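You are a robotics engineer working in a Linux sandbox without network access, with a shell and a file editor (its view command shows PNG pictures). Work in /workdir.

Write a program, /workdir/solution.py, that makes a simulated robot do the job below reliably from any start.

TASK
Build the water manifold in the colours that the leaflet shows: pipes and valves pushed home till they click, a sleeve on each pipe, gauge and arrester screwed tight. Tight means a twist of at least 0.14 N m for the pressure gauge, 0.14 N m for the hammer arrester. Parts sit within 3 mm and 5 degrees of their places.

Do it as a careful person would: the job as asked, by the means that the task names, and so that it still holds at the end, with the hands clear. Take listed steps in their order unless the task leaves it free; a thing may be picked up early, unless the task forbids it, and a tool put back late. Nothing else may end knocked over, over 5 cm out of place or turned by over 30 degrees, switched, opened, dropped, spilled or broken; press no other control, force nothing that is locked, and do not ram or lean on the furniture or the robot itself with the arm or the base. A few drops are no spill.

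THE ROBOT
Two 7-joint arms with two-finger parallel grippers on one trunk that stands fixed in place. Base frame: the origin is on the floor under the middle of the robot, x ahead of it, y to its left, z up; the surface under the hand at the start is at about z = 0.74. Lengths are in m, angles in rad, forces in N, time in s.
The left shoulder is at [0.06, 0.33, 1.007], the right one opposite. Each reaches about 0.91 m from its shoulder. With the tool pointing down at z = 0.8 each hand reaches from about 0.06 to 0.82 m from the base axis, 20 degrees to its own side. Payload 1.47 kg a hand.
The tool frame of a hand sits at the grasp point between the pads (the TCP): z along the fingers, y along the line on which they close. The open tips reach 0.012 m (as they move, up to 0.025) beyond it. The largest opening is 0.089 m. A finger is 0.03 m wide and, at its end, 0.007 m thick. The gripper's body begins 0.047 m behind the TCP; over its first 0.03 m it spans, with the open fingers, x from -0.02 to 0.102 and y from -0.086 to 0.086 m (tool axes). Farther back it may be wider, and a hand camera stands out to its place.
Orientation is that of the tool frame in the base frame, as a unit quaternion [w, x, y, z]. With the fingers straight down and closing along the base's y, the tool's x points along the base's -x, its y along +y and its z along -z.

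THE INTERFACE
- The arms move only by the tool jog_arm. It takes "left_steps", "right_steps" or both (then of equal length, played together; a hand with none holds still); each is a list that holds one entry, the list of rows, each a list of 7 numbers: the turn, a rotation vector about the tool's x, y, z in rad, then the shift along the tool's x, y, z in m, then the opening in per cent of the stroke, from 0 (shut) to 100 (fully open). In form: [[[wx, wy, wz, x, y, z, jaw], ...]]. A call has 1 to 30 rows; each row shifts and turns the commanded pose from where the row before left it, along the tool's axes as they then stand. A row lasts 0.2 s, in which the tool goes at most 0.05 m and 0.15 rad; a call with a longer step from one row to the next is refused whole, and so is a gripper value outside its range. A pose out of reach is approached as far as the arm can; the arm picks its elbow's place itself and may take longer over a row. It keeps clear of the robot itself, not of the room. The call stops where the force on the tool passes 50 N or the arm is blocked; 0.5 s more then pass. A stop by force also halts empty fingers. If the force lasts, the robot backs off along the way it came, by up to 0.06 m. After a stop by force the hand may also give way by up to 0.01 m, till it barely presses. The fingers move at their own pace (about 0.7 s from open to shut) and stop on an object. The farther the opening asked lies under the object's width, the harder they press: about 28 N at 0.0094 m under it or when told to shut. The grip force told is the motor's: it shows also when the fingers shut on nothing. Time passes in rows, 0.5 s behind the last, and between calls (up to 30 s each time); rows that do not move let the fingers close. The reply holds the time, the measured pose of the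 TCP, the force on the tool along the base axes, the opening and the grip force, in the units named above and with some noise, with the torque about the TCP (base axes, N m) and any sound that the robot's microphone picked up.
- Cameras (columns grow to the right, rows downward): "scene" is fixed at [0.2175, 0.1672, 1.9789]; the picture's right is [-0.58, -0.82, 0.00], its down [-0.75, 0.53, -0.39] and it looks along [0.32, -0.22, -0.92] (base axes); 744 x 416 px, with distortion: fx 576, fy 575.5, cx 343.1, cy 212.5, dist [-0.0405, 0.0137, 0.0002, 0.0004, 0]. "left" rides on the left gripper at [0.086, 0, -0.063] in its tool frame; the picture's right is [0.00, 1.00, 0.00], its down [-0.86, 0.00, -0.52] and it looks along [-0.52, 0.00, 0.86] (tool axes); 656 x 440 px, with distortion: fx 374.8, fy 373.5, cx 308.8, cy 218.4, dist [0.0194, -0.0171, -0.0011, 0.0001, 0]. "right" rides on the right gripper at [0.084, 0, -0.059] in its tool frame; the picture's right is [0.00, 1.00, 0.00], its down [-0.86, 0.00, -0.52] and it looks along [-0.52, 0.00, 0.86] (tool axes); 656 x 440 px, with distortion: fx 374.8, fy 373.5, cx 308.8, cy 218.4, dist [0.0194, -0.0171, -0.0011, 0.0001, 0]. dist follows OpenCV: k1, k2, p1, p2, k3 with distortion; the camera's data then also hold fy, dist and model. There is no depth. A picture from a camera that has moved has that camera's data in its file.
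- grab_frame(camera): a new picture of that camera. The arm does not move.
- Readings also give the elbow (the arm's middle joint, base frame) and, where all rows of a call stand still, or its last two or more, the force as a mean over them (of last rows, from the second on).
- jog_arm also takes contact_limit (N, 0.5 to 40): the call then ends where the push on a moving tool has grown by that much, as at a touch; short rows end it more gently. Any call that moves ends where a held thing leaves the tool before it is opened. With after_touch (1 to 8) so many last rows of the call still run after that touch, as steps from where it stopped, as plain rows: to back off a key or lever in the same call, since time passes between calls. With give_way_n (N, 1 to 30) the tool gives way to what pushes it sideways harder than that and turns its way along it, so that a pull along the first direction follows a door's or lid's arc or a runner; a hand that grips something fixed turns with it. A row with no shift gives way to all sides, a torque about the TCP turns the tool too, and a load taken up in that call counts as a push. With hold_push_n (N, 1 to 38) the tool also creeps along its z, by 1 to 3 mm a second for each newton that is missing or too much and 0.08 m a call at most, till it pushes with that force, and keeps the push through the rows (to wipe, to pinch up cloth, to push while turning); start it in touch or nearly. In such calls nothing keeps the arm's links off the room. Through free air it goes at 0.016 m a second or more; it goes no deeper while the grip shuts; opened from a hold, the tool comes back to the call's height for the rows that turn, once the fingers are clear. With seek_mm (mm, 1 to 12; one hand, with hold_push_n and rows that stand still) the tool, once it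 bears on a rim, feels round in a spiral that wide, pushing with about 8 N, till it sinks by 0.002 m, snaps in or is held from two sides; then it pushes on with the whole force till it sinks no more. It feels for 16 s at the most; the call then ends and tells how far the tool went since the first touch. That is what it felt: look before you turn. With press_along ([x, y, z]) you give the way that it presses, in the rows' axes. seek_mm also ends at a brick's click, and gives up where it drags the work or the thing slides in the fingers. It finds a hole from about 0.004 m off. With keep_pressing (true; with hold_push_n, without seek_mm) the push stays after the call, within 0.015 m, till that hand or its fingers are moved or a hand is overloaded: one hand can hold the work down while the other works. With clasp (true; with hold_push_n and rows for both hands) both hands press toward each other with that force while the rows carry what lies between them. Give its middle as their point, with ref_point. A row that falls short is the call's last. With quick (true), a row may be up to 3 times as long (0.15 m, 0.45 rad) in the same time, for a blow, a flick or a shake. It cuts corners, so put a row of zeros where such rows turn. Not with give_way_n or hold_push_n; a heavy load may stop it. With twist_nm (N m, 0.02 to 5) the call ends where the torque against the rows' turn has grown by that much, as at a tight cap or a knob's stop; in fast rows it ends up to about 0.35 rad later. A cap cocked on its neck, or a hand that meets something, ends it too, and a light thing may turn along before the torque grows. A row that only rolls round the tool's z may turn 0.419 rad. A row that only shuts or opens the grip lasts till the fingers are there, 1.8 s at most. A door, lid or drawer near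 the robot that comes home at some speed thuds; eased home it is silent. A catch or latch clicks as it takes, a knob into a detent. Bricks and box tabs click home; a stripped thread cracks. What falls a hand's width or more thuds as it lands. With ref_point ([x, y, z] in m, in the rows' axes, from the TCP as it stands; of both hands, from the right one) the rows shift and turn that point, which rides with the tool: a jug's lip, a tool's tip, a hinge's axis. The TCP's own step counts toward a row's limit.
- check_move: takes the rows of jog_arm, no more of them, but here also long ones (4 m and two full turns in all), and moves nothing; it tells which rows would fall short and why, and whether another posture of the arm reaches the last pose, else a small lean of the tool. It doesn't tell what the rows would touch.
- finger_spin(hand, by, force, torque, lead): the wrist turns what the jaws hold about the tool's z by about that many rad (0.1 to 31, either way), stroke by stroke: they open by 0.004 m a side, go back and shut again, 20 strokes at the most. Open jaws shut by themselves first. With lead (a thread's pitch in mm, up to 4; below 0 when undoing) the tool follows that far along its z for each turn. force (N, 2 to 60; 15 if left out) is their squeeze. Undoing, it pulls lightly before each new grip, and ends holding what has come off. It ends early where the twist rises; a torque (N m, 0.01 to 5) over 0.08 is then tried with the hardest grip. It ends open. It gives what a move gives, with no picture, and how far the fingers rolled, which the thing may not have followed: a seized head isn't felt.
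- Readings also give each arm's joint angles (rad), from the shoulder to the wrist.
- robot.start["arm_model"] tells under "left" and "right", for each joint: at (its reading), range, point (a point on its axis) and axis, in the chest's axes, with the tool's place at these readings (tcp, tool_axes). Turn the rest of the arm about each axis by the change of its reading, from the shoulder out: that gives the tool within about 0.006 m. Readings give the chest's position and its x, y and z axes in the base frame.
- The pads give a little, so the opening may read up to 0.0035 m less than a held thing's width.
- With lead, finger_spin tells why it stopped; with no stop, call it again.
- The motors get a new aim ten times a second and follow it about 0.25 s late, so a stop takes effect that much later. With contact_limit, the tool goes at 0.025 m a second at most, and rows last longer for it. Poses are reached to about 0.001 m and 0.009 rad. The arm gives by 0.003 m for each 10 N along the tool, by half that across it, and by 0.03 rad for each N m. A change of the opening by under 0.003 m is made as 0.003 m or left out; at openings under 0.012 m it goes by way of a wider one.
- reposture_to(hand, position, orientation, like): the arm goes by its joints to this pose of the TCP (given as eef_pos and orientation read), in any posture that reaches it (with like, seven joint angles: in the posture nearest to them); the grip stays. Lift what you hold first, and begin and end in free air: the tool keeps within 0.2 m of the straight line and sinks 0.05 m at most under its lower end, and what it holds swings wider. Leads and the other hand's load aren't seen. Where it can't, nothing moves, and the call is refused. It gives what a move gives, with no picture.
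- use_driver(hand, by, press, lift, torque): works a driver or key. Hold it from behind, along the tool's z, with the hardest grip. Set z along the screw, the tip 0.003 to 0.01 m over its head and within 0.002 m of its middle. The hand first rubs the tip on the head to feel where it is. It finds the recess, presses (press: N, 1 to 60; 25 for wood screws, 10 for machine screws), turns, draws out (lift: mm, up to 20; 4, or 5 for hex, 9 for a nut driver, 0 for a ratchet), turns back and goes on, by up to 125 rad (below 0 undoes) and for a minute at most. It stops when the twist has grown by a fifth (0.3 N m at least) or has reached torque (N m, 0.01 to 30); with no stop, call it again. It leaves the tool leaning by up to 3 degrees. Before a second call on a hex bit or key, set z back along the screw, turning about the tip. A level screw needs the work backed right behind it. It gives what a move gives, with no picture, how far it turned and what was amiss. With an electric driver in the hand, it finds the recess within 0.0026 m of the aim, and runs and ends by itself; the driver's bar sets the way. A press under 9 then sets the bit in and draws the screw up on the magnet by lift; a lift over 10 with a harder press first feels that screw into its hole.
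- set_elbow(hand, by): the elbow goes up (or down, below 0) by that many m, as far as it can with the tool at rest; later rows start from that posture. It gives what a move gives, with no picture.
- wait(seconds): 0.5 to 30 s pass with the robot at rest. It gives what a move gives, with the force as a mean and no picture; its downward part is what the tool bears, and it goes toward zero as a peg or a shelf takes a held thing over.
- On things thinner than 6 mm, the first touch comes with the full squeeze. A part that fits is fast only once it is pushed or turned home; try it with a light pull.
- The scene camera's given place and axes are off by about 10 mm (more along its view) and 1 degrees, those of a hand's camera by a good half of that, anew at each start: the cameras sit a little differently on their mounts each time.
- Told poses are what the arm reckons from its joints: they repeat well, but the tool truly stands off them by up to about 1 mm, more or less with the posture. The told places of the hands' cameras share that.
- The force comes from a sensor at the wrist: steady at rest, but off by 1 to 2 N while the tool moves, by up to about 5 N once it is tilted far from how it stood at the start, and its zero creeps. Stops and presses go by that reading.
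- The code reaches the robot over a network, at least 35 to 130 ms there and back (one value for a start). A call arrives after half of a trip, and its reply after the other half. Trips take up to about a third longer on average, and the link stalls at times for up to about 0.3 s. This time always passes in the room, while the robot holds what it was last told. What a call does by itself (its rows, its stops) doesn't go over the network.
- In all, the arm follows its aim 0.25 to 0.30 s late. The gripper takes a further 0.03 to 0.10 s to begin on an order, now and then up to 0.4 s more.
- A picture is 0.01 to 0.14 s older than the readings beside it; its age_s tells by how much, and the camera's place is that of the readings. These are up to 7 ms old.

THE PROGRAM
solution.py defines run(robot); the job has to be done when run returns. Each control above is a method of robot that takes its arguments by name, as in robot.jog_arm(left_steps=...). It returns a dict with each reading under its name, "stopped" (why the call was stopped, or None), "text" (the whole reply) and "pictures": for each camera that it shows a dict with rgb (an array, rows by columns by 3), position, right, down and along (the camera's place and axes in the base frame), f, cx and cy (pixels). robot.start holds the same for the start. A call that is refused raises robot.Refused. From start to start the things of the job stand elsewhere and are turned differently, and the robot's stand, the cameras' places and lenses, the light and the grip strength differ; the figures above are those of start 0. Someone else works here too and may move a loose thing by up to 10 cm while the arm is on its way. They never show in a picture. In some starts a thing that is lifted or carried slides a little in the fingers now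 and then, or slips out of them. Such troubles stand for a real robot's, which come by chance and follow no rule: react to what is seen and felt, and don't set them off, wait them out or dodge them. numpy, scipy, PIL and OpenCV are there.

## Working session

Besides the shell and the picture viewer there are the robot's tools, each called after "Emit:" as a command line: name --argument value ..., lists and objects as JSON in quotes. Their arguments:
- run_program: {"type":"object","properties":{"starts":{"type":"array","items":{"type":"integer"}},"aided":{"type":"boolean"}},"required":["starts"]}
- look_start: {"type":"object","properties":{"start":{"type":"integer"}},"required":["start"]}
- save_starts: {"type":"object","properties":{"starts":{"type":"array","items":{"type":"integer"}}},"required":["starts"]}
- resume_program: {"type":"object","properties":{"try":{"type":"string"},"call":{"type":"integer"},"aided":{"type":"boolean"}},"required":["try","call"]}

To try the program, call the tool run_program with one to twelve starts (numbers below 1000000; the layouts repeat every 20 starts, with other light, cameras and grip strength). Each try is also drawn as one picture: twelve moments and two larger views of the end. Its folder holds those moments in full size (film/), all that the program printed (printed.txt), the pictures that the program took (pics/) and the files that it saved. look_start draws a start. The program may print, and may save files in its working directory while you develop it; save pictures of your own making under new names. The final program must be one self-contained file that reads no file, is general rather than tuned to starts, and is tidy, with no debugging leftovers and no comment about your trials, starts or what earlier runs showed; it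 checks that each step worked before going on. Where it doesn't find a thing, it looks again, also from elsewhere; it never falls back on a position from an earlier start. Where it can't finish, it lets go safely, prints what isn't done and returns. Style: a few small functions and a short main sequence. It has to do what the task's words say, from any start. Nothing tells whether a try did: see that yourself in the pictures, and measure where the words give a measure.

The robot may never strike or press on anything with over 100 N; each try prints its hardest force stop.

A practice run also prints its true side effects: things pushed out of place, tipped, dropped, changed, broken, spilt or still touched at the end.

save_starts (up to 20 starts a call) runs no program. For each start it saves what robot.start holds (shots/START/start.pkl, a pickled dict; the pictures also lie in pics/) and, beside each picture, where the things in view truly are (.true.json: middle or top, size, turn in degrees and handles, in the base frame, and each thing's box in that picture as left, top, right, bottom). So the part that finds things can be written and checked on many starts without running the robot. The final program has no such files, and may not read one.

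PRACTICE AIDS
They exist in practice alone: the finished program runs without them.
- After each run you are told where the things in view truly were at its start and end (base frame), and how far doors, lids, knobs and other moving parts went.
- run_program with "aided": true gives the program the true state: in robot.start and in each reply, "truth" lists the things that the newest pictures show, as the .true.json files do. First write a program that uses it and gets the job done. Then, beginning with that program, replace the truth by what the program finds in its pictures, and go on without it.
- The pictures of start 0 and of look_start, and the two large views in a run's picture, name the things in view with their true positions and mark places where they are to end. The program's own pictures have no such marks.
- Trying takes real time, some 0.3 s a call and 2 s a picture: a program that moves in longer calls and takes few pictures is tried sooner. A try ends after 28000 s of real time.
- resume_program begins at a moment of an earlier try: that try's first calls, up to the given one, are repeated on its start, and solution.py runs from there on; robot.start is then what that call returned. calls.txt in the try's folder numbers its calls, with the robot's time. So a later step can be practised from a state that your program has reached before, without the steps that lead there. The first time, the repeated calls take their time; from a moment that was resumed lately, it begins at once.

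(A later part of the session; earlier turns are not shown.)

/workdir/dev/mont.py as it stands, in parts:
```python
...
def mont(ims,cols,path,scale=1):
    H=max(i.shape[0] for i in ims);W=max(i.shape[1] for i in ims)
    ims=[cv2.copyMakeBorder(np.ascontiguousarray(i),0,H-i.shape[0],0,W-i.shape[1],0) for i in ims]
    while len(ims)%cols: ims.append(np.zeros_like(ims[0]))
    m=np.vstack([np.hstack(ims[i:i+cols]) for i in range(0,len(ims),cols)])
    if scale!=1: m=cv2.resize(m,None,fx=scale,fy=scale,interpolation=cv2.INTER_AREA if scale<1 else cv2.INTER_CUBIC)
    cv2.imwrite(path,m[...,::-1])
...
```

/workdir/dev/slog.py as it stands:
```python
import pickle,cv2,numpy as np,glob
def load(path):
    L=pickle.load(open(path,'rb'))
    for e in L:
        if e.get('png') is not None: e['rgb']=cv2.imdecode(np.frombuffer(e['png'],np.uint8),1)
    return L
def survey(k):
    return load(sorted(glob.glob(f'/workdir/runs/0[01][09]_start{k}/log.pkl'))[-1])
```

Emit:
run_program --starts '[10,11,12,13,14,15,16,17,18,19]'

```text
start 10: the program ran to its end; ended at 54 s after 43 calls; force stops 0; side effects: none; picture: runs/010_start10/film.png
truly, at the start (base frame, m): marker sleeve middle [0.745, 0.054, 0.75], turned 11.0 degrees; marker sleeve middle [0.719, 0.43, 0.75], turned 46.0 degrees; marker sleeve middle [0.469, -0.045, 0.75], turned -38.0 degrees; marker sleeve middle [0.713, 0.24, 0.75], turned 124.0 degrees; marker sleeve middle [0.516, 0.451, 0.75], turned -41.0 degrees; marker sleeve middle [0.724, 0.377, 0.75], turned -53.0 degrees; pipe stub middle [0.524, 0.282, 0.793], turned -98.0 degrees; pipe stub middle [0.518, 0.234, 0.793], turned -98.0 degrees; pipe stub middle [0.511, 0.187, 0.793], turned -98.0 degrees; pipe stub middle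 [0.58, 0.274, 0.793], turned -98.0 degrees; pipe stub middle [0.573, 0.226, 0.793], turned -98.0 degrees; pipe stub middle [0.566, 0.179, 0.793], turned -98.0 degrees; shut-off valve middle [0.789, -0.474, 0.751], turned 24.0 degrees; shut-off valve middle [0.642, -0.437, 0.751], turned 69.0 degrees; shut-off valve middle [0.393, -0.189, 0.751], turned -51.0 degrees; shut-off valve middle [0.724, -0.448, 0.751], turned -4.0 degrees
truly, at the end (base frame, m): marker sleeve middle [0.745, 0.054, 0.75], turned 11.0 degrees; marker sleeve middle [0.719, 0.43, 0.75], turned 46.0 degrees; marker sleeve middle [0.469, -0.045, 0.75], turned -38.0 degrees; marker sleeve middle [0.713, 0.24, 0.75], turned 124.0 degrees; marker sleeve middle [0.516, 0.451, 0.75], turned -41.0 degrees; marker sleeve middle [0.724, 0.377, 0.75], turned -53.0 degrees; pipe stub middle [0.524, 0.282, 0.793], turned -98.0 degrees; pipe stub middle [0.518, 0.234, 0.793], turned -98.0 degrees; pipe stub middle [0.511, 0.187, 0.793], turned -98.0 degrees; pipe stub middle [0.58, 0.274, 0.793], turned -98.0 degrees; pipe stub middle [0.573, 0.226, 0.793], turned -98.0 degrees; pipe stub middle [0.566, 0.179, 0.793], turned -98.0 degrees; shut-off valve middle [0.789, -0.474, 0.751], turned 24.0 degrees; shut-off valve middle [0.642, -0.437, 0.751], turned 69.0 degrees; shut-off valve middle [0.393, -0.189, 0.751], turned -51.0 degrees; shut-off valve middle [0.724, -0.448, 0.751], turned -4.0 degrees

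start 11: the program ran to its end; ended at 53 s after 43 calls; force stops 0; side effects: none; picture: runs/010_start11/film.png
truly, at the start (base frame, m): marker sleeve middle [0.814, 0.3, 0.75], turned -130.0 degrees; marker sleeve middle [0.807, 0.423, 0.75], turned -148.0 degrees; marker sleeve middle [0.42, 0.287, 0.75], turned 46.0 degrees; marker sleeve middle [0.871, 0.216, 0.75], turned -121.0 degrees; marker sleeve middle [0.459, 0.127, 0.75], turned -99.0 degrees; marker sleeve middle [0.551, 0.489, 0.75], turned 71.0 degrees; pipe stub middle [0.563, 0.34, 0.793], turned -95.0 degrees; pipe stub middle [0.559, 0.292, 0.793], turned -95.0 degrees; pipe stub middle [0.555, 0.244, 0.793], turned -95.0 degrees; pipe stub middle [0.619, 0.336, 0.793], turned -95.0 degrees; pipe stub middle [0.615, 0.288, 0.793], turned -95.0 degrees; pipe stub middle [0.611, 0.24, 0.793], turned -95.0 degrees; shut-off valve middle [0.513, 0.017, 0.751], turned -141.0 degrees; shut-off valve middle [0.696, -0.373, 0.751], turned -166.0 degrees; shut-off valve middle [0.585, -0.254, 0.751], turned 103.0 degrees; shut-off valve middle [0.487, -0.35, 0.751], turned 99.0 degrees
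truly, at the end (base frame, m): marker sleeve middle [0.814, 0.3, 0.75], turned -130.0 degrees; marker sleeve middle [0.807, 0.423, 0.75], turned -148.0 degrees; marker sleeve middle [0.42, 0.287, 0.75], turned 46.0 degrees; marker sleeve middle [0.871, 0.216, 0.75], turned -121.0 degrees; marker sleeve middle [0.459, 0.127, 0.75], turned -99.0 degrees; marker sleeve middle [0.551, 0.489, 0.75], turned 71.0 degrees; pipe stub middle [0.563, 0.34, 0.793], turned -95.0 degrees; pipe stub middle [0.559, 0.292, 0.793], turned -95.0 degrees; pipe stub middle [0.555, 0.244, 0.793], turned -95.0 degrees; pipe stub middle [0.619, 0.336, 0.793], turned -95.0 degrees; pipe stub middle [0.615, 0.288, 0.793], turned -95.0 degrees; pipe stub middle [0.611, 0.24, 0.793], turned -95.0 degrees; shut-off valve middle [0.513, 0.017, 0.751], turned -141.0 degrees; shut-off valve middle [0.696, -0.373, 0.751], turned -166.0 degrees; shut-off valve middle [0.585, -0.254, 0.751], turned 103.0 degrees; shut-off valve middle [0.487, -0.35, 0.751], turned 99.0 degrees

start 12: the program ran to its end; ended at 52 s after 43 calls; force stops 0; side effects: none; picture: runs/010_start12/film.png
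truly, at the start (base frame, m): marker sleeve middle [0.778, 0.264, 0.75], turned -36.0 degrees; marker sleeve middle [0.74, 0.325, 0.75], turned -121.0 degrees; marker sleeve middle [0.472, 0.053, 0.75], turned 109.0 degrees; marker sleeve middle [0.671, 0.408, 0.75], turned 14.0 degrees; marker sleeve middle [0.491, 0.156, 0.75], turned -166.0 degrees; marker sleeve middle [0.676, 0.498, 0.75], turned -137.0 degrees; pipe stub middle [0.54, 0.392, 0.793], turned -87.0 degrees; pipe stub middle [0.543, 0.344, 0.793], turned -87.0 degrees; pipe stub middle [0.546, 0.296, 0.793], turned -87.0 degrees; pipe stub middle [0.596, 0.395, 0.793], turned -87.0 degrees; pipe stub middle [0.599, 0.347, 0.793], turned -87.0 degrees; pipe stub middle [0.602, 0.299, 0.793], turned -87.0 degrees; shut-off valve middle [0.419, -0.079, 0.751], turned -81.0 degrees; shut-off valve middle [0.747, -0.403, 0.751], turned 141.0 degrees; shut-off valve middle [0.601, -0.185, 0.751], turned 95.0 degrees; shut-off valve middle [0.449, -0.338, 0.751], turned -165.0 degrees
truly, at the end (base frame, m): marker sleeve middle [0.778, 0.264, 0.75], turned -36.0 degrees; marker sleeve middle [0.74, 0.325, 0.75], turned -121.0 degrees; marker sleeve middle [0.472, 0.053, 0.75], turned 109.0 degrees; marker sleeve middle [0.671, 0.408, 0.75], turned 14.0 degrees; marker sleeve middle [0.491, 0.156, 0.75], turned -166.0 degrees; marker sleeve middle [0.676, 0.498, 0.75], turned -137.0 degrees; pipe stub middle [0.54, 0.392, 0.793], turned -87.0 degrees; pipe stub middle [0.543, 0.344, 0.793], turned -87.0 degrees; pipe stub middle [0.546, 0.296, 0.793], turned -87.0 degrees; pipe stub middle [0.596, 0.395, 0.793], turned -87.0 degrees; pipe stub middle [0.599, 0.347, 0.793], turned -87.0 degrees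; pipe stub middle [0.602, 0.299, 0.793], turned -87.0 degrees; shut-off valve middle [0.419, -0.079, 0.751], turned -81.0 degrees; shut-off valve middle [0.747, -0.403, 0.751], turned 141.0 degrees; shut-off valve middle [0.601, -0.185, 0.751], turned 95.0 degrees; shut-off valve middle [0.449, -0.338, 0.751], turned -165.0 degrees

start 13: the program ran to its end; ended at 53 s after 43 calls; force stops 0; side effects: none; picture: runs/010_start13/film.png
truly, at the start (base frame, m): marker sleeve middle [0.519, 0.015, 0.75], turned 105.0 degrees; marker sleeve middle [0.706, 0.492, 0.75], turned 13.0 degrees; marker sleeve middle [0.466, 0.18, 0.75], turned -10.0 degrees; marker sleeve middle [0.679, 0.43, 0.75], turned 10.0 degrees; marker sleeve middle [0.746, 0.427, 0.75], turned 131.0 degrees; marker sleeve middle [0.714, 0.27, 0.75], turned -23.0 degrees; pipe stub middle [0.557, 0.329, 0.793], turned -90.0 degrees; pipe stub middle [0.557, 0.281, 0.793], turned -90.0 degrees; pipe stub middle [0.557, 0.233, 0.793], turned -90.0 degrees; pipe stub middle [0.613, 0.329, 0.793], turned -90.0 degrees; pipe stub middle [0.613, 0.281, 0.793], turned -90.0 degrees; pipe stub middle [0.613, 0.233, 0.793], turned -90.0 degrees; shut-off valve middle [0.469, -0.242, 0.751], turned -119.0 degrees; shut-off valve middle [0.748, -0.22, 0.751], turned -53.0 degrees; shut-off valve middle [0.425, -0.059, 0.751], turned 124.0 degrees; shut-off valve middle [0.791, -0.06, 0.751], turned 149.0 degrees
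truly, at the end (base frame, m): marker sleeve middle [0.519, 0.015, 0.75], turned 105.0 degrees; marker sleeve middle [0.706, 0.492, 0.75], turned 13.0 degrees; marker sleeve middle [0.466, 0.18, 0.75], turned -10.0 degrees; marker sleeve middle [0.679, 0.43, 0.75], turned 10.0 degrees; marker sleeve middle [0.746, 0.427, 0.75], turned 131.0 degrees; marker sleeve middle [0.714, 0.27, 0.75], turned -23.0 degrees; pipe stub middle [0.557, 0.329, 0.793], turned -90.0 degrees; pipe stub middle [0.557, 0.281, 0.793], turned -90.0 degrees; pipe stub middle [0.557, 0.233, 0.793], turned -90.0 degrees; pipe stub middle [0.613, 0.329, 0.793], turned -90.0 degrees; pipe stub middle [0.613, 0.281, 0.793], turned -90.0 degrees; pipe stub middle [0.613, 0.233, 0.793], turned -90.0 degrees; shut-off valve middle [0.469, -0.242, 0.751], turned -119.0 degrees; shut-off valve middle [0.748, -0.22, 0.751], turned -53.0 degrees; shut-off valve middle [0.425, -0.059, 0.751], turned 124.0 degrees; shut-off valve middle [0.791, -0.06, 0.751], turned 149.0 degrees

start 14: the program ran to its end; ended at 52 s after 43 calls; force stops 0; side effects: none; picture: runs/010_start14/film.png
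truly, at the start (base frame, m): marker sleeve middle [0.786, 0.338, 0.75], turned 52.0 degrees; marker sleeve middle [0.714, 0.323, 0.75], turned 40.0 degrees; marker sleeve middle [0.779, 0.433, 0.75], turned -77.0 degrees; marker sleeve middle [0.72, 0.423, 0.75], turned -7.0 degrees; marker sleeve middle [0.759, 0.149, 0.75], turned 86.0 degrees; marker sleeve middle [0.805, 0.181, 0.75], turned 167.0 degrees; pipe stub middle [0.557, 0.379, 0.793], turned -90.0 degrees; pipe stub middle [0.557, 0.331, 0.793], turned -90.0 degrees; pipe stub middle [0.557, 0.283, 0.793], turned -90.0 degrees; pipe stub middle [0.613, 0.379, 0.793], turned -90.0 degrees; pipe stub middle [0.613, 0.331, 0.793], turned -90.0 degrees; pipe stub middle [0.613, 0.283, 0.793], turned -90.0 degrees; shut-off valve middle [0.499, 0.091, 0.751], turned 87.0 degrees; shut-off valve middle [0.441, -0.346, 0.751], turned -19.0 degrees; shut-off valve middle [0.751, -0.189, 0.751], turned 161.0 degrees; shut-off valve middle [0.532, -0.365, 0.751], turned 10.0 degrees
truly, at the end (base frame, m): marker sleeve middle [0.786, 0.338, 0.75], turned 52.0 degrees; marker sleeve middle [0.714, 0.323, 0.75], turned 40.0 degrees; marker sleeve middle [0.779, 0.433, 0.75], turned -77.0 degrees; marker sleeve middle [0.72, 0.423, 0.75], turned -7.0 degrees; marker sleeve middle [0.759, 0.149, 0.75], turned 86.0 degrees; marker sleeve middle [0.805, 0.181, 0.75], turned 167.0 degrees; pipe stub middle [0.557, 0.379, 0.793], turned -90.0 degrees; pipe stub middle [0.557, 0.331, 0.793], turned -90.0 degrees; pipe stub middle [0.557, 0.283, 0.793], turned -90.0 degrees; pipe stub middle [0.613, 0.379, 0.793], turned -90.0 degrees; pipe stub middle [0.613, 0.331, 0.793], turned -90.0 degrees; pipe stub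 middle [0.613, 0.283, 0.793], turned -90.0 degrees; shut-off valve middle [0.499, 0.091, 0.751], turned 87.0 degrees; shut-off valve middle [0.441, -0.346, 0.751], turned -19.0 degrees; shut-off valve middle [0.751, -0.189, 0.751], turned 161.0 degrees; shut-off valve middle [0.532, -0.365, 0.751], turned 10.0 degrees

start 15: the program ran to its end; ended at 53 s after 43 calls; force stops 0; side effects: none; picture: runs/010_start15/film.png
truly, at the start (base frame, m): marker sleeve middle [0.503, 0.512, 0.75], turned -40.0 degrees; marker sleeve middle [0.664, 0.24, 0.75], turned 100.0 degrees; marker sleeve middle [0.588, 0.529, 0.75], turned 151.0 degrees; marker sleeve middle [0.801, 0.173, 0.75], turned -177.0 degrees; marker sleeve middle [0.806, 0.217, 0.75], turned 71.0 degrees; marker sleeve middle [0.755, 0.232, 0.75], turned -121.0 degrees; pipe stub middle [0.45, 0.362, 0.793], turned -62.0 degrees; pipe stub middle [0.472, 0.32, 0.793], turned -62.0 degrees; pipe stub middle [0.495, 0.278, 0.793], turned -62.0 degrees; pipe stub middle [0.499, 0.389, 0.793], turned -62.0 degrees; pipe stub middle [0.522, 0.346, 0.793], turned -62.0 degrees; pipe stub middle [0.544, 0.304, 0.793], turned -62.0 degrees; shut-off valve middle [0.754, 0.084, 0.753], turned 138.0 degrees; shut-off valve middle [0.731, -0.153, 0.751], turned -179.0 degrees; shut-off valve middle [0.602, -0.152, 0.753], turned 88.0 degrees; shut-off valve middle [0.483, -0.021, 0.751], turned -7.0 degrees
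truly, at the end (base frame, m): marker sleeve middle [0.503, 0.512, 0.75], turned -40.0 degrees; marker sleeve middle [0.664, 0.24, 0.75], turned 100.0 degrees; marker sleeve middle [0.588, 0.529, 0.75], turned 151.0 degrees; marker sleeve middle [0.801, 0.173, 0.75], turned -177.0 degrees; marker sleeve middle [0.806, 0.217, 0.75], turned 71.0 degrees; marker sleeve middle [0.755, 0.232, 0.75], turned -121.0 degrees; pipe stub middle [0.45, 0.362, 0.793], turned -62.0 degrees; pipe stub middle [0.472, 0.32, 0.793], turned -62.0 degrees; pipe stub middle [0.495, 0.278, 0.793], turned -62.0 degrees; pipe stub middle [0.499, 0.389, 0.793], turned -62.0 degrees; pipe stub middle [0.522, 0.346, 0.793], turned -62.0 degrees; pipe stub middle [0.544, 0.304, 0.793], turned -62.0 degrees; shut-off valve middle [0.754, 0.084, 0.753], turned 138.0 degrees; shut-off valve middle [0.731, -0.153, 0.751], turned -179.0 degrees; shut-off valve middle [0.602, -0.152, 0.753], turned 88.0 degrees; shut-off valve middle [0.483, -0.021, 0.751], turned -7.0 degrees

start 16: the program ran to its end; ended at 52 s after 43 calls; force stops 0; side effects: none; picture: runs/010_start16/film.png
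truly, at the start (base frame, m): marker sleeve middle [0.341, 0.237, 0.75], turned -143.0 degrees; marker sleeve middle [0.524, 0.158, 0.75], turned 53.0 degrees; marker sleeve middle [0.394, -0.028, 0.75], turned 56.0 degrees; marker sleeve middle [0.718, 0.247, 0.75], turned -78.0 degrees; marker sleeve middle [0.692, 0.461, 0.75], turned -25.0 degrees; marker sleeve middle [0.853, 0.307, 0.75], turned -162.0 degrees; pipe stub middle [0.563, 0.336, 0.793], turned -90.0 degrees; pipe stub middle [0.563, 0.288, 0.793], turned -90.0 degrees; pipe stub middle [0.563, 0.24, 0.793], turned -90.0 degrees; pipe stub middle [0.619, 0.336, 0.793], turned -90.0 degrees; pipe stub middle [0.619, 0.288, 0.793], turned -90.0 degrees; pipe stub middle [0.619, 0.24, 0.793], turned -90.0 degrees; shut-off valve middle [0.452, -0.098, 0.751], turned 139.0 degrees; shut-off valve middle [0.344, -0.275, 0.751], turned -83.0 degrees; shut-off valve middle [0.644, -0.329, 0.751], turned -56.0 degrees; shut-off valve middle [0.485, -0.439, 0.751], turned 133.0 degrees
truly, at the end (base frame, m): marker sleeve middle [0.341, 0.237, 0.75], turned -143.0 degrees; marker sleeve middle [0.524, 0.158, 0.75], turned 53.0 degrees; marker sleeve middle [0.394, -0.028, 0.75], turned 56.0 degrees; marker sleeve middle [0.718, 0.247, 0.75], turned -78.0 degrees; marker sleeve middle [0.692, 0.461, 0.75], turned -25.0 degrees; marker sleeve middle [0.853, 0.307, 0.75], turned -162.0 degrees; pipe stub middle [0.563, 0.336, 0.793], turned -90.0 degrees; pipe stub middle [0.563, 0.288, 0.793], turned -90.0 degrees; pipe stub middle [0.563, 0.24, 0.793], turned -90.0 degrees; pipe stub middle [0.619, 0.336, 0.793], turned -90.0 degrees; pipe stub middle [0.619, 0.288, 0.793], turned -90.0 degrees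; pipe stub middle [0.619, 0.24, 0.793], turned -90.0 degrees; shut-off valve middle [0.452, -0.098, 0.751], turned 139.0 degrees; shut-off valve middle [0.344, -0.275, 0.751], turned -83.0 degrees; shut-off valve middle [0.644, -0.329, 0.751], turned -56.0 degrees; shut-off valve middle [0.485, -0.439, 0.751], turned 133.0 degrees

start 17: the program ran to its end; ended at 50 s after 43 calls; force stops 0; side effects: none; picture: runs/010_start17/film.png
truly, at the start (base frame, m): marker sleeve middle [0.795, 0.189, 0.75], turned -77.0 degrees; marker sleeve middle [0.38, 0.355, 0.75], turned -89.0 degrees; marker sleeve middle [0.476, 0.161, 0.75], turned -18.0 degrees; marker sleeve middle [0.74, 0.407, 0.75], turned 81.0 degrees; marker sleeve middle [0.698, 0.343, 0.75], turned -176.0 degrees; marker sleeve middle [0.833, 0.512, 0.75], turned -69.0 degrees; pipe stub middle [0.566, 0.374, 0.793], turned -89.0 degrees; pipe stub middle [0.567, 0.327, 0.793], turned -89.0 degrees; pipe stub middle [0.568, 0.279, 0.793], turned -89.0 degrees; pipe stub middle [0.622, 0.375, 0.793], turned -89.0 degrees; pipe stub middle [0.623, 0.327, 0.793], turned -89.0 degrees; pipe stub middle [0.624, 0.28, 0.793], turned -89.0 degrees; shut-off valve middle [0.653, -0.357, 0.751], turned 144.0 degrees; shut-off valve middle [0.436, -0.18, 0.751], turned 61.0 degrees; shut-off valve middle [0.695, -0.215, 0.751], turned 64.0 degrees; shut-off valve middle [0.543, -0.302, 0.751], turned 96.0 degrees
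truly, at the end (base frame, m): marker sleeve middle [0.795, 0.189, 0.75], turned -77.0 degrees; marker sleeve middle [0.38, 0.355, 0.75], turned -89.0 degrees; marker sleeve middle [0.476, 0.161, 0.75], turned -18.0 degrees; marker sleeve middle [0.74, 0.407, 0.75], turned 81.0 degrees; marker sleeve middle [0.698, 0.343, 0.75], turned -176.0 degrees; marker sleeve middle [0.833, 0.512, 0.75], turned -69.0 degrees; pipe stub middle [0.566, 0.374, 0.793], turned -89.0 degrees; pipe stub middle [0.567, 0.327, 0.793], turned -89.0 degrees; pipe stub middle [0.568, 0.279, 0.793], turned -89.0 degrees; pipe stub middle [0.622, 0.375, 0.793], turned -89.0 degrees; pipe stub middle [0.623, 0.327, 0.793], turned -89.0 degrees; pipe stub middle [0.624, 0.28, 0.793], turned -89.0 degrees; shut-off valve middle [0.653, -0.357, 0.751], turned 144.0 degrees; shut-off valve middle [0.436, -0.18, 0.751], turned 61.0 degrees; shut-off valve middle [0.695, -0.215, 0.751], turned 64.0 degrees; shut-off valve middle [0.543, -0.302, 0.751], turned 96.0 degrees

start 18: the program ran to its end; ended at 53 s after 43 calls; force stops 0; side effects: none; picture: runs/010_start18/film.png
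truly, at the start (base frame, m): marker sleeve middle [0.471, 0.399, 0.75], turned 26.0 degrees; marker sleeve middle [0.736, 0.429, 0.75], turned 159.0 degrees; marker sleeve middle [0.707, 0.313, 0.75], turned 142.0 degrees; marker sleeve middle [0.861, 0.299, 0.75], turned 136.0 degrees; marker sleeve middle [0.775, 0.074, 0.75], turned 109.0 degrees; marker sleeve middle [0.581, 0.425, 0.75], turned -50.0 degrees; pipe stub middle [0.539, 0.257, 0.793], turned -85.0 degrees; pipe stub middle [0.543, 0.209, 0.793], turned -85.0 degrees; pipe stub middle [0.548, 0.161, 0.793], turned -85.0 degrees; pipe stub middle [0.595, 0.262, 0.793], turned -85.0 degrees; pipe stub middle [0.599, 0.214, 0.793], turned -85.0 degrees; pipe stub middle [0.603, 0.167, 0.793], turned -85.0 degrees; shut-off valve middle [0.58, -0.343, 0.751], turned 50.0 degrees; shut-off valve middle [0.43, -0.379, 0.751], turned 82.0 degrees; shut-off valve middle [0.489, -0.496, 0.751], turned 47.0 degrees; shut-off valve middle [0.486, -0.103, 0.751], turned 47.0 degrees
truly, at the end (base frame, m): marker sleeve middle [0.471, 0.399, 0.75], turned 26.0 degrees; marker sleeve middle [0.736, 0.429, 0.75], turned 159.0 degrees; marker sleeve middle [0.707, 0.313, 0.75], turned 142.0 degrees; marker sleeve middle [0.861, 0.299, 0.75], turned 136.0 degrees; marker sleeve middle [0.775, 0.074, 0.75], turned 109.0 degrees; marker sleeve middle [0.581, 0.425, 0.75], turned -50.0 degrees; pipe stub middle [0.539, 0.257, 0.793], turned -85.0 degrees; pipe stub middle [0.543, 0.209, 0.793], turned -85.0 degrees; pipe stub middle [0.548, 0.161, 0.793], turned -85.0 degrees; pipe stub middle [0.595, 0.262, 0.793], turned -85.0 degrees; pipe stub middle [0.599, 0.214, 0.793], turned -85.0 degrees; pipe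 stub middle [0.603, 0.167, 0.793], turned -85.0 degrees; shut-off valve middle [0.58, -0.343, 0.751], turned 50.0 degrees; shut-off valve middle [0.43, -0.379, 0.751], turned 82.0 degrees; shut-off valve middle [0.489, -0.496, 0.751], turned 47.0 degrees; shut-off valve middle [0.486, -0.103, 0.751], turned 47.0 degrees

start 19: the program ran to its end; ended at 52 s after 43 calls; force stops 0; side effects: none; picture: runs/010_start19/film.png
truly, at the start (base frame, m): marker sleeve middle [0.417, -0.105, 0.75], turned 107.0 degrees; marker sleeve middle [0.442, 0.317, 0.75], turned 44.0 degrees; marker sleeve middle [0.795, -0.105, 0.75], turned 8.0 degrees; marker sleeve middle [0.731, 0.298, 0.75], turned 89.0 degrees; marker sleeve middle [0.743, 0.375, 0.75], turned 94.0 degrees; marker sleeve middle [0.788, 0.067, 0.75], turned 110.0 degrees; pipe stub middle [0.559, 0.234, 0.793], turned -96.0 degrees; pipe stub middle [0.554, 0.186, 0.793], turned -96.0 degrees; pipe stub middle [0.549, 0.138, 0.793], turned -96.0 degrees; pipe stub middle [0.615, 0.228, 0.793], turned -96.0 degrees; pipe stub middle [0.61, 0.18, 0.793], turned -96.0 degrees; pipe stub middle [0.605, 0.132, 0.793], turned -96.0 degrees; shut-off valve middle [0.531, -0.279, 0.753], turned -9.0 degrees; shut-off valve middle [0.388, -0.229, 0.751], turned 161.0 degrees; shut-off valve middle [0.426, -0.345, 0.751], turned 19.0 degrees; shut-off valve middle [0.755, -0.387, 0.751], turned 61.0 degrees
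truly, at the end (base frame, m): marker sleeve middle [0.417, -0.105, 0.75], turned 107.0 degrees; marker sleeve middle [0.442, 0.317, 0.75], turned 44.0 degrees; marker sleeve middle [0.795, -0.105, 0.75], turned 8.0 degrees; marker sleeve middle [0.731, 0.298, 0.75], turned 89.0 degrees; marker sleeve middle [0.743, 0.375, 0.75], turned 94.0 degrees; marker sleeve middle [0.788, 0.067, 0.75], turned 110.0 degrees; pipe stub middle [0.559, 0.234, 0.793], turned -96.0 degrees; pipe stub middle [0.554, 0.186, 0.793], turned -96.0 degrees; pipe stub middle [0.549, 0.138, 0.793], turned -96.0 degrees; pipe stub middle [0.615, 0.228, 0.793], turned -96.0 degrees; pipe stub middle [0.61, 0.18, 0.793], turned -96.0 degrees; pipe stub middle [0.605, 0.132, 0.793], turned -96.0 degrees; shut-off valve middle [0.531, -0.279, 0.753], turned -9.0 degrees; shut-off valve middle [0.388, -0.229, 0.751], turned 161.0 degrees; shut-off valve middle [0.426, -0.345, 0.751], turned 19.0 degrees; shut-off valve middle [0.755, -0.387, 0.751], turned 61.0 degrees
```

View /workdir/tmp/m.png

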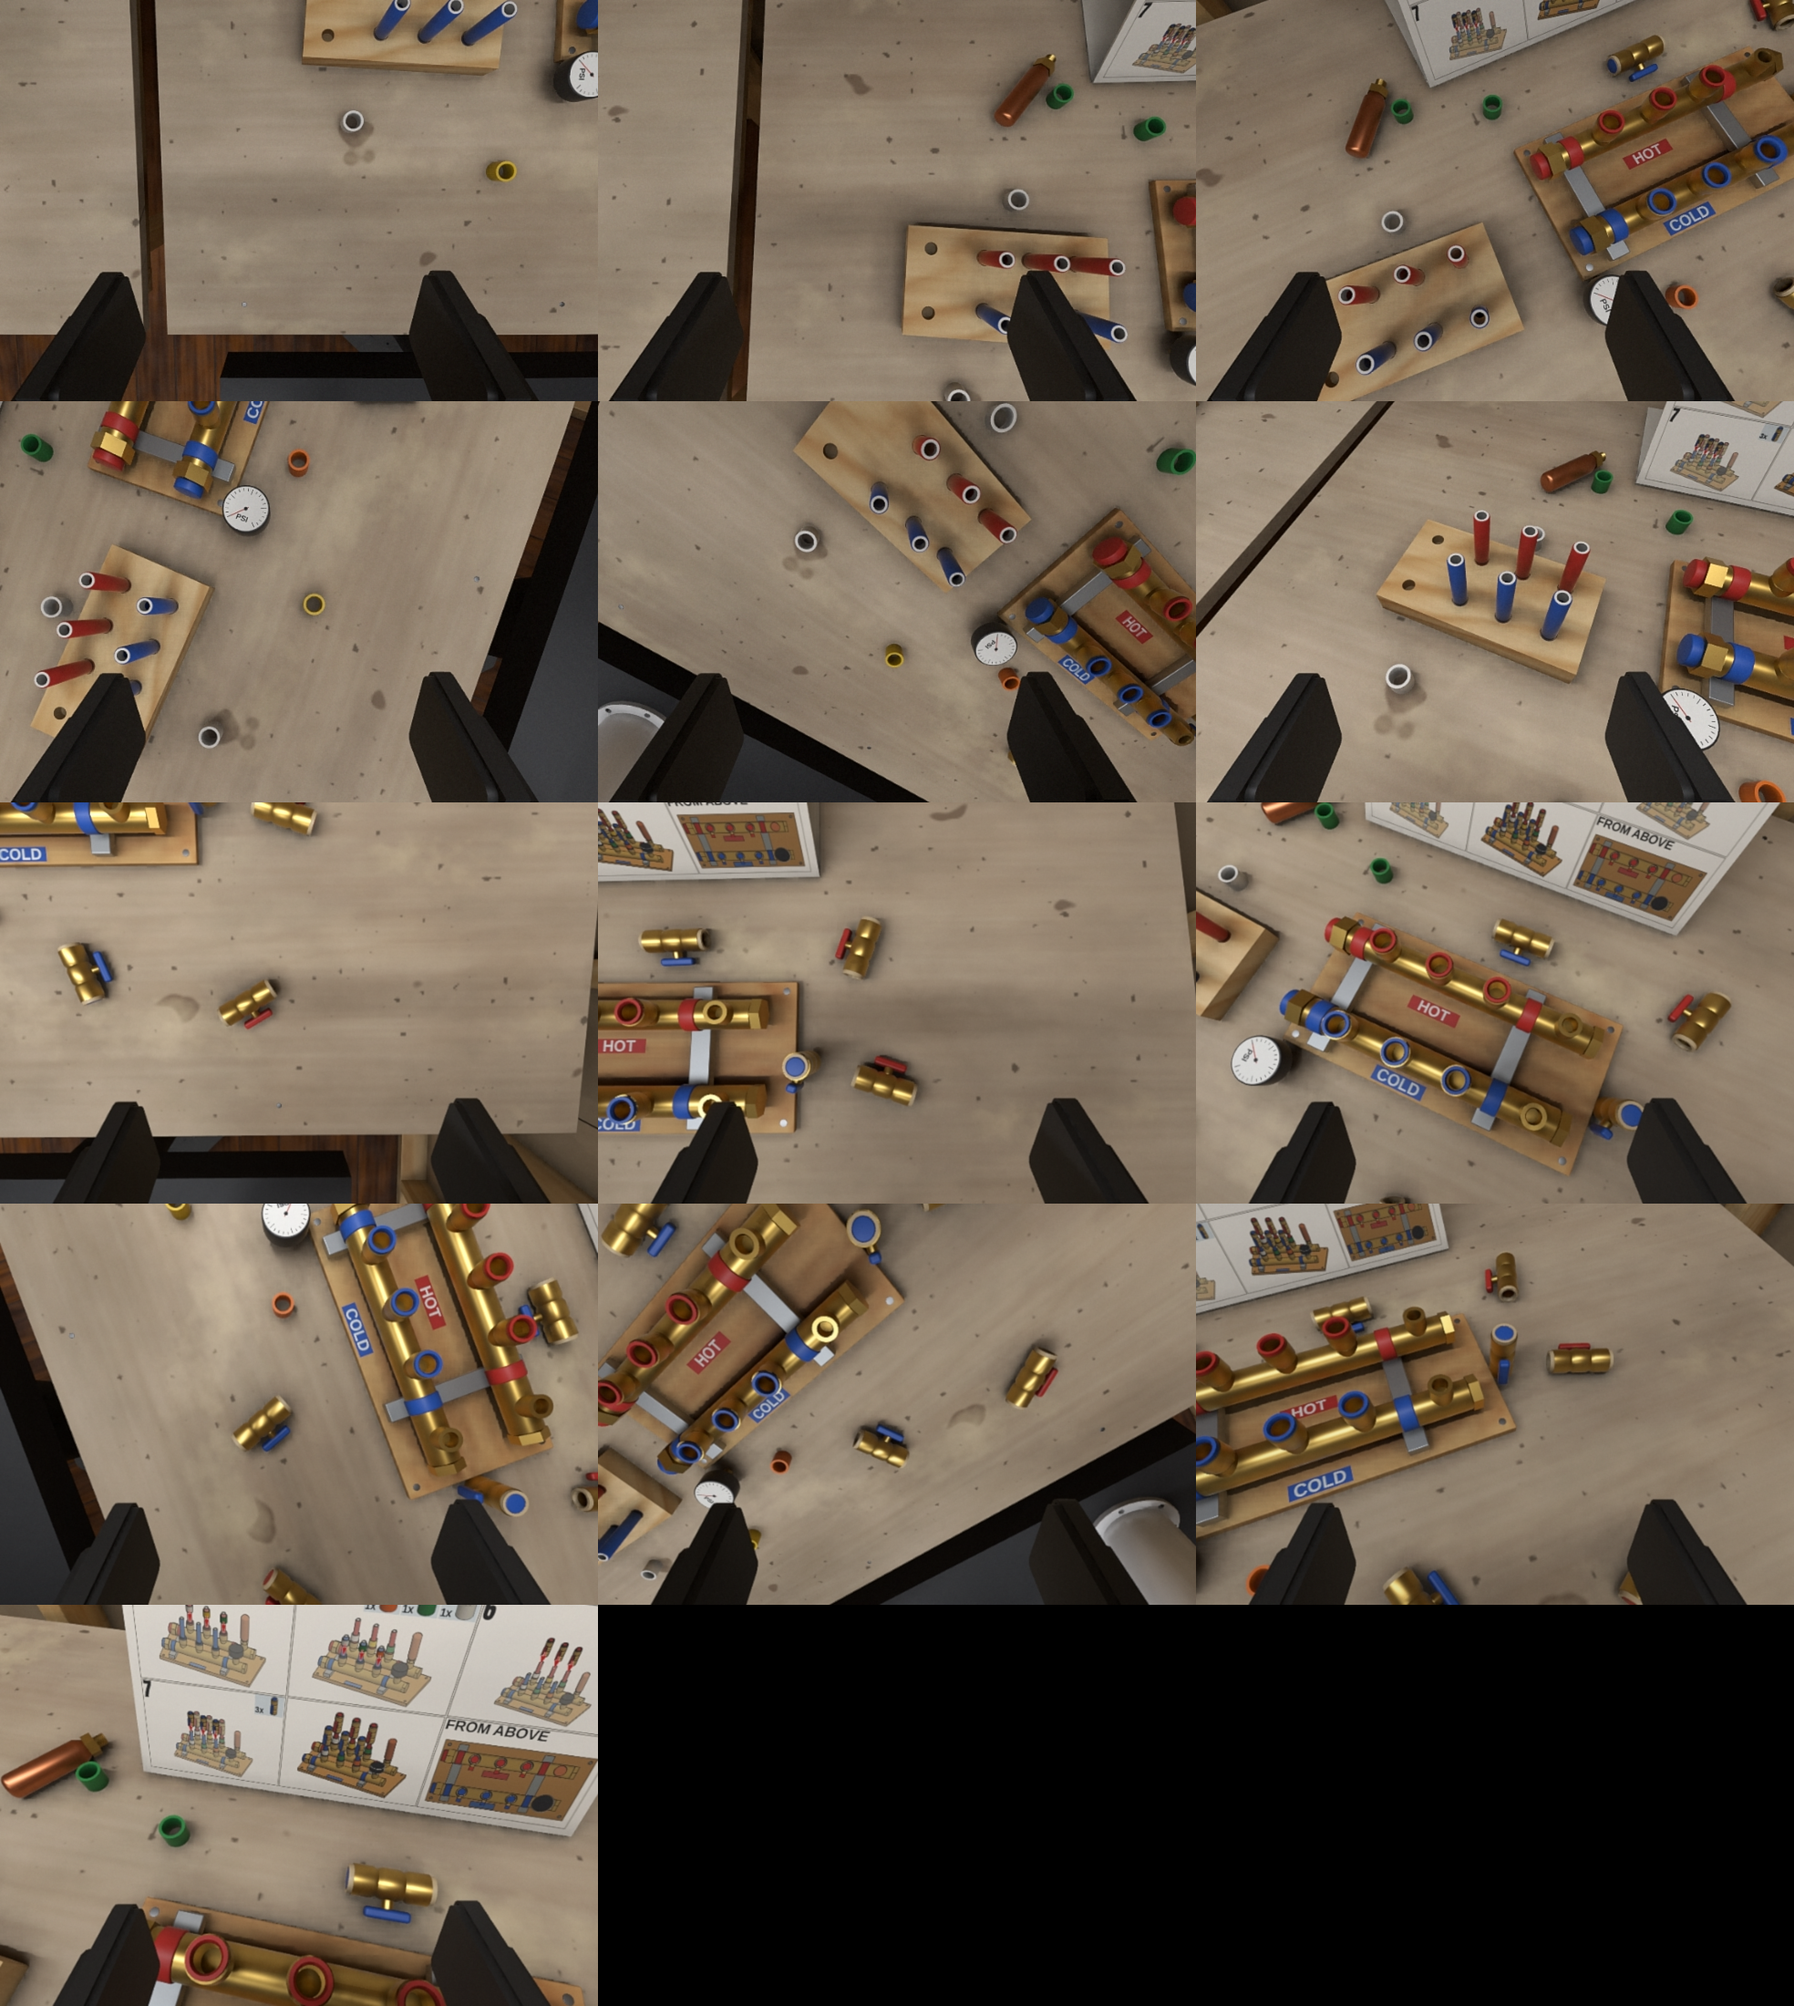

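```bash
cd /workdir/dev && python3 -c "
from slog import *; from mont import mont
ims=[]
for k in range(20):
    im=survey(k)[12]['rgb'][:300].copy(); cv2.putText(im,str(k),(3,24),0,.9,(255,0,255),2); ims.append(im)
mont(ims,4,'../tmp/m.png',.75)"
```

```text
(no output)
```

View /workdir/tmp/m.png

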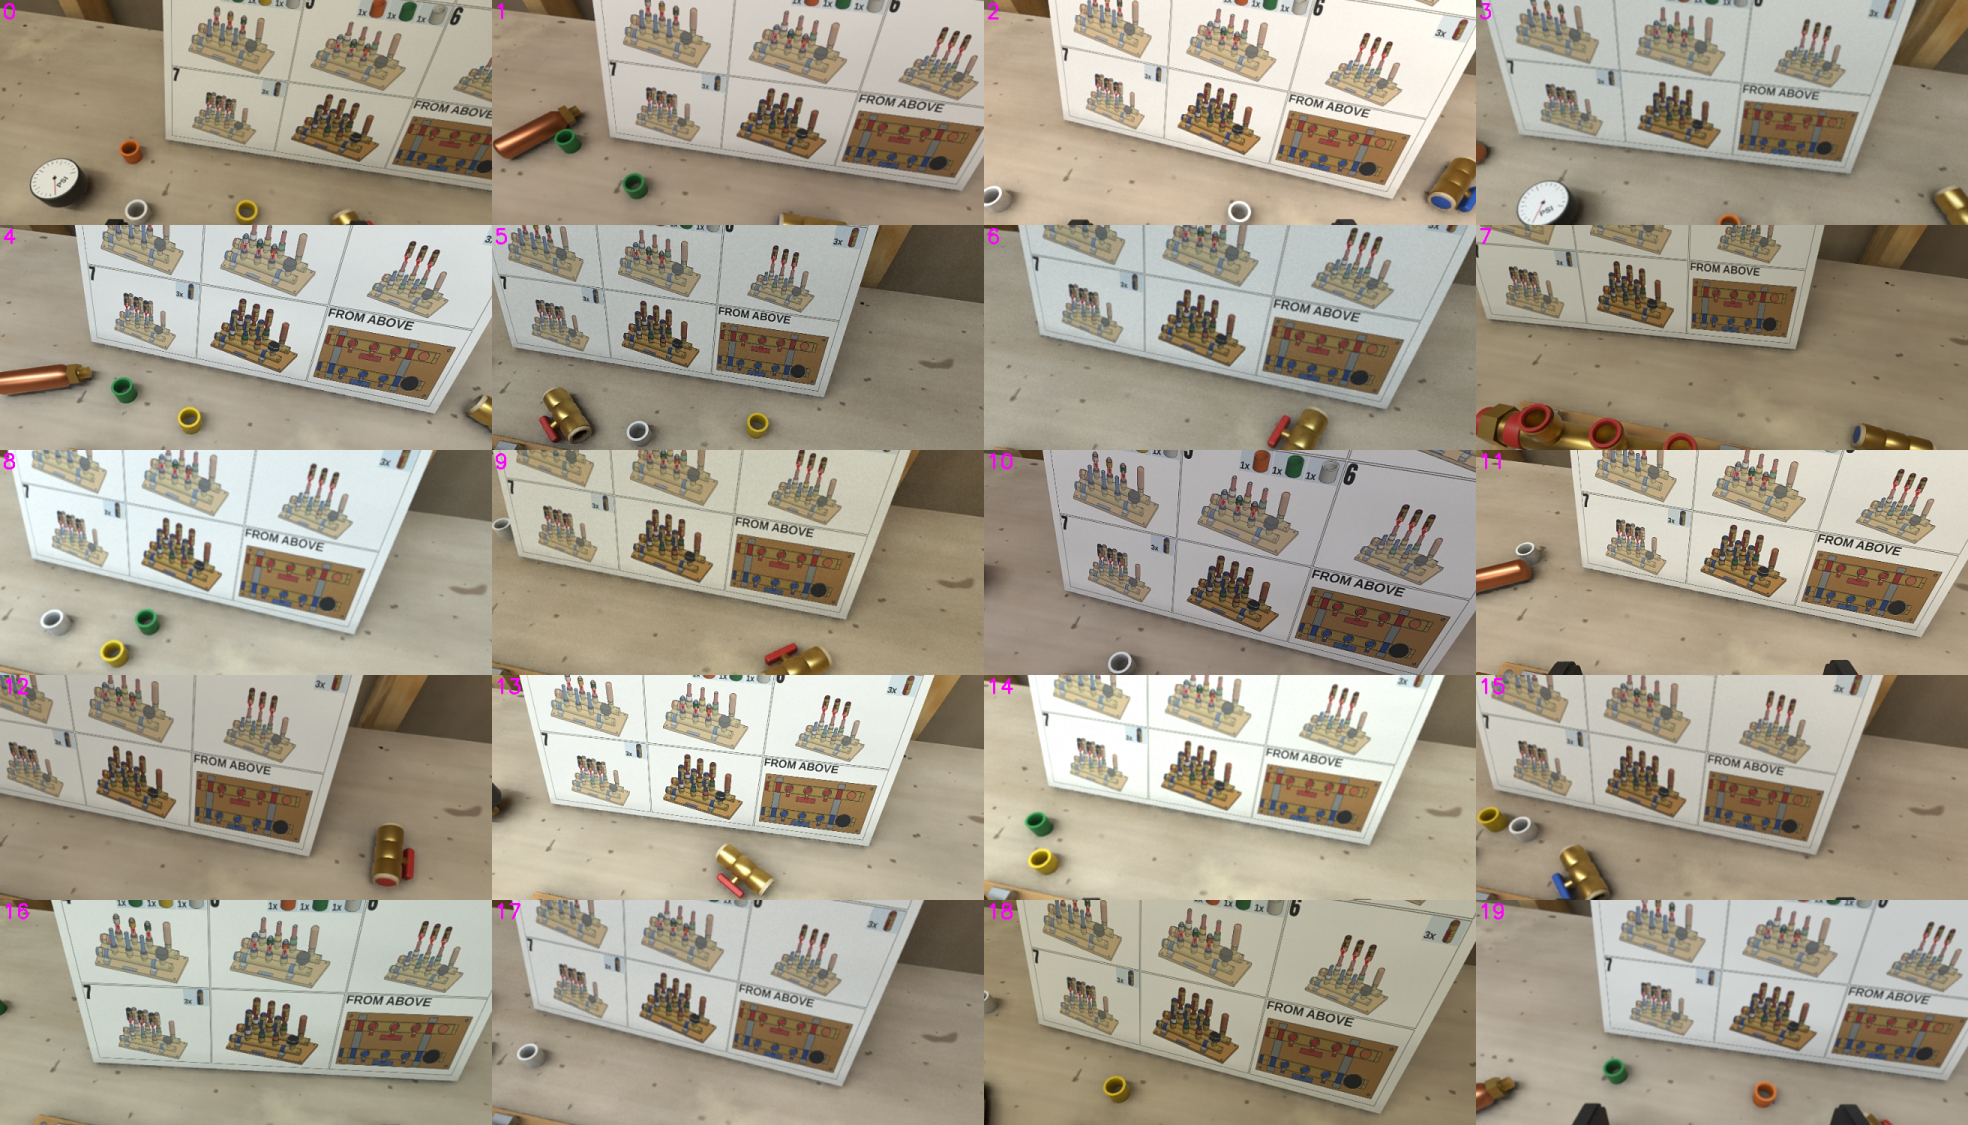

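```bash
cd /workdir/dev && cat > ../tmp/t.py <<'E'
from slog import *; from mont import mont
sift=cv2.SIFT_create()
def F(im):
    im=cv2.resize(im,None,fx=2,fy=2,interpolation=cv2.INTER_CUBIC); return im,sift.detectAndCompute(cv2.cvtColor(im,cv2.COLOR_RGB2GRAY),None)
ref,(k0,d0)=F(survey(10)[12]['rgb'])
ims=[]
for k in range(20):
    im,(k1,d1)=F(survey(k)[12]['rgb'])
    m=[a for a,b in cv2.BFMatcher().knnMatch(d1,d0,k=2) if a.distance<.75*b.distance and k0[a.trainIdx].pt[1]<520]
    H,_=cv2.findHomography(np.float32([k1[a.queryIdx].pt for a in m]),np.float32([k0[a.trainIdx].pt for a in m]),cv2.RANSAC,3)
    w=cv2.warpPerspective(im,H,ref.shape[1::-1],flags=cv2.INTER_CUBIC).astype(float)
    w=np.clip(w/np.median(w[250:280,540:570].reshape(-1,3),0)*230,0,255).astype(np.uint8)
    c=np.hstack([w[60:240,560:760],w[320:500,520:720]]); c=np.ascontiguousarray(c); cv2.putText(c,str(k),(3,24),0,.9,(255,0,255),2); ims.append(c)
mont(ims,4,'../tmp/m.png',1.2)
E
PYTHONPATH=. python3 ../tmp/t.py
```

```text
Traceback (most recent call last):
  File "/workdir/dev/../tmp/t.py", line 1, in <module>
    from slog import *; from mont import mont
    ^^^^^^^^^^^^^^^^^^
  File "/workdir/dev/slog.py", line 1, in <module>
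    import pickle,cv2,numpy as np,glob
ModuleNotFoundError: No module named 'cv2'
```

View /workdir/tmp/m.png

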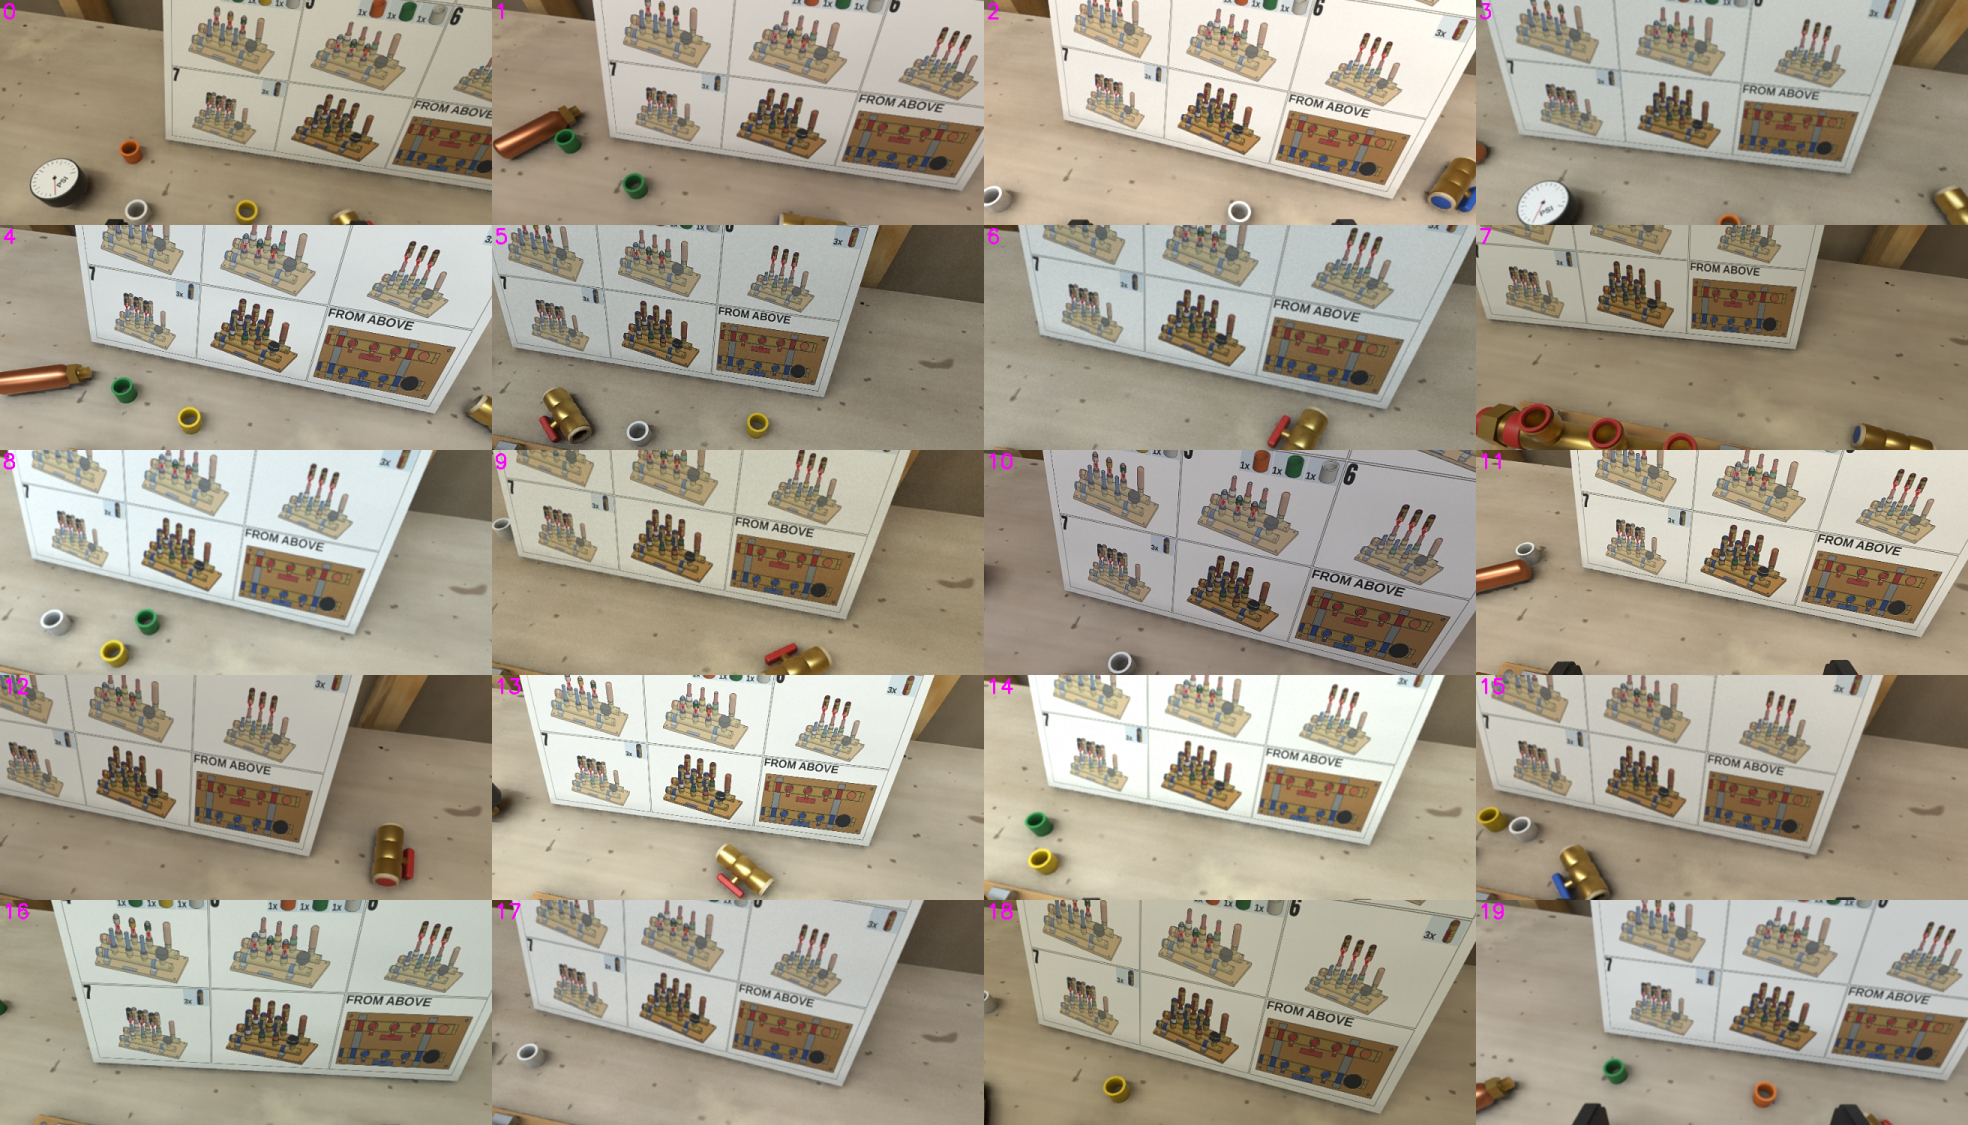

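```bash
cd /workdir/dev && cp ../tmp/t.py x.py && python3 x.py && echo ok
```

```text
ok
```

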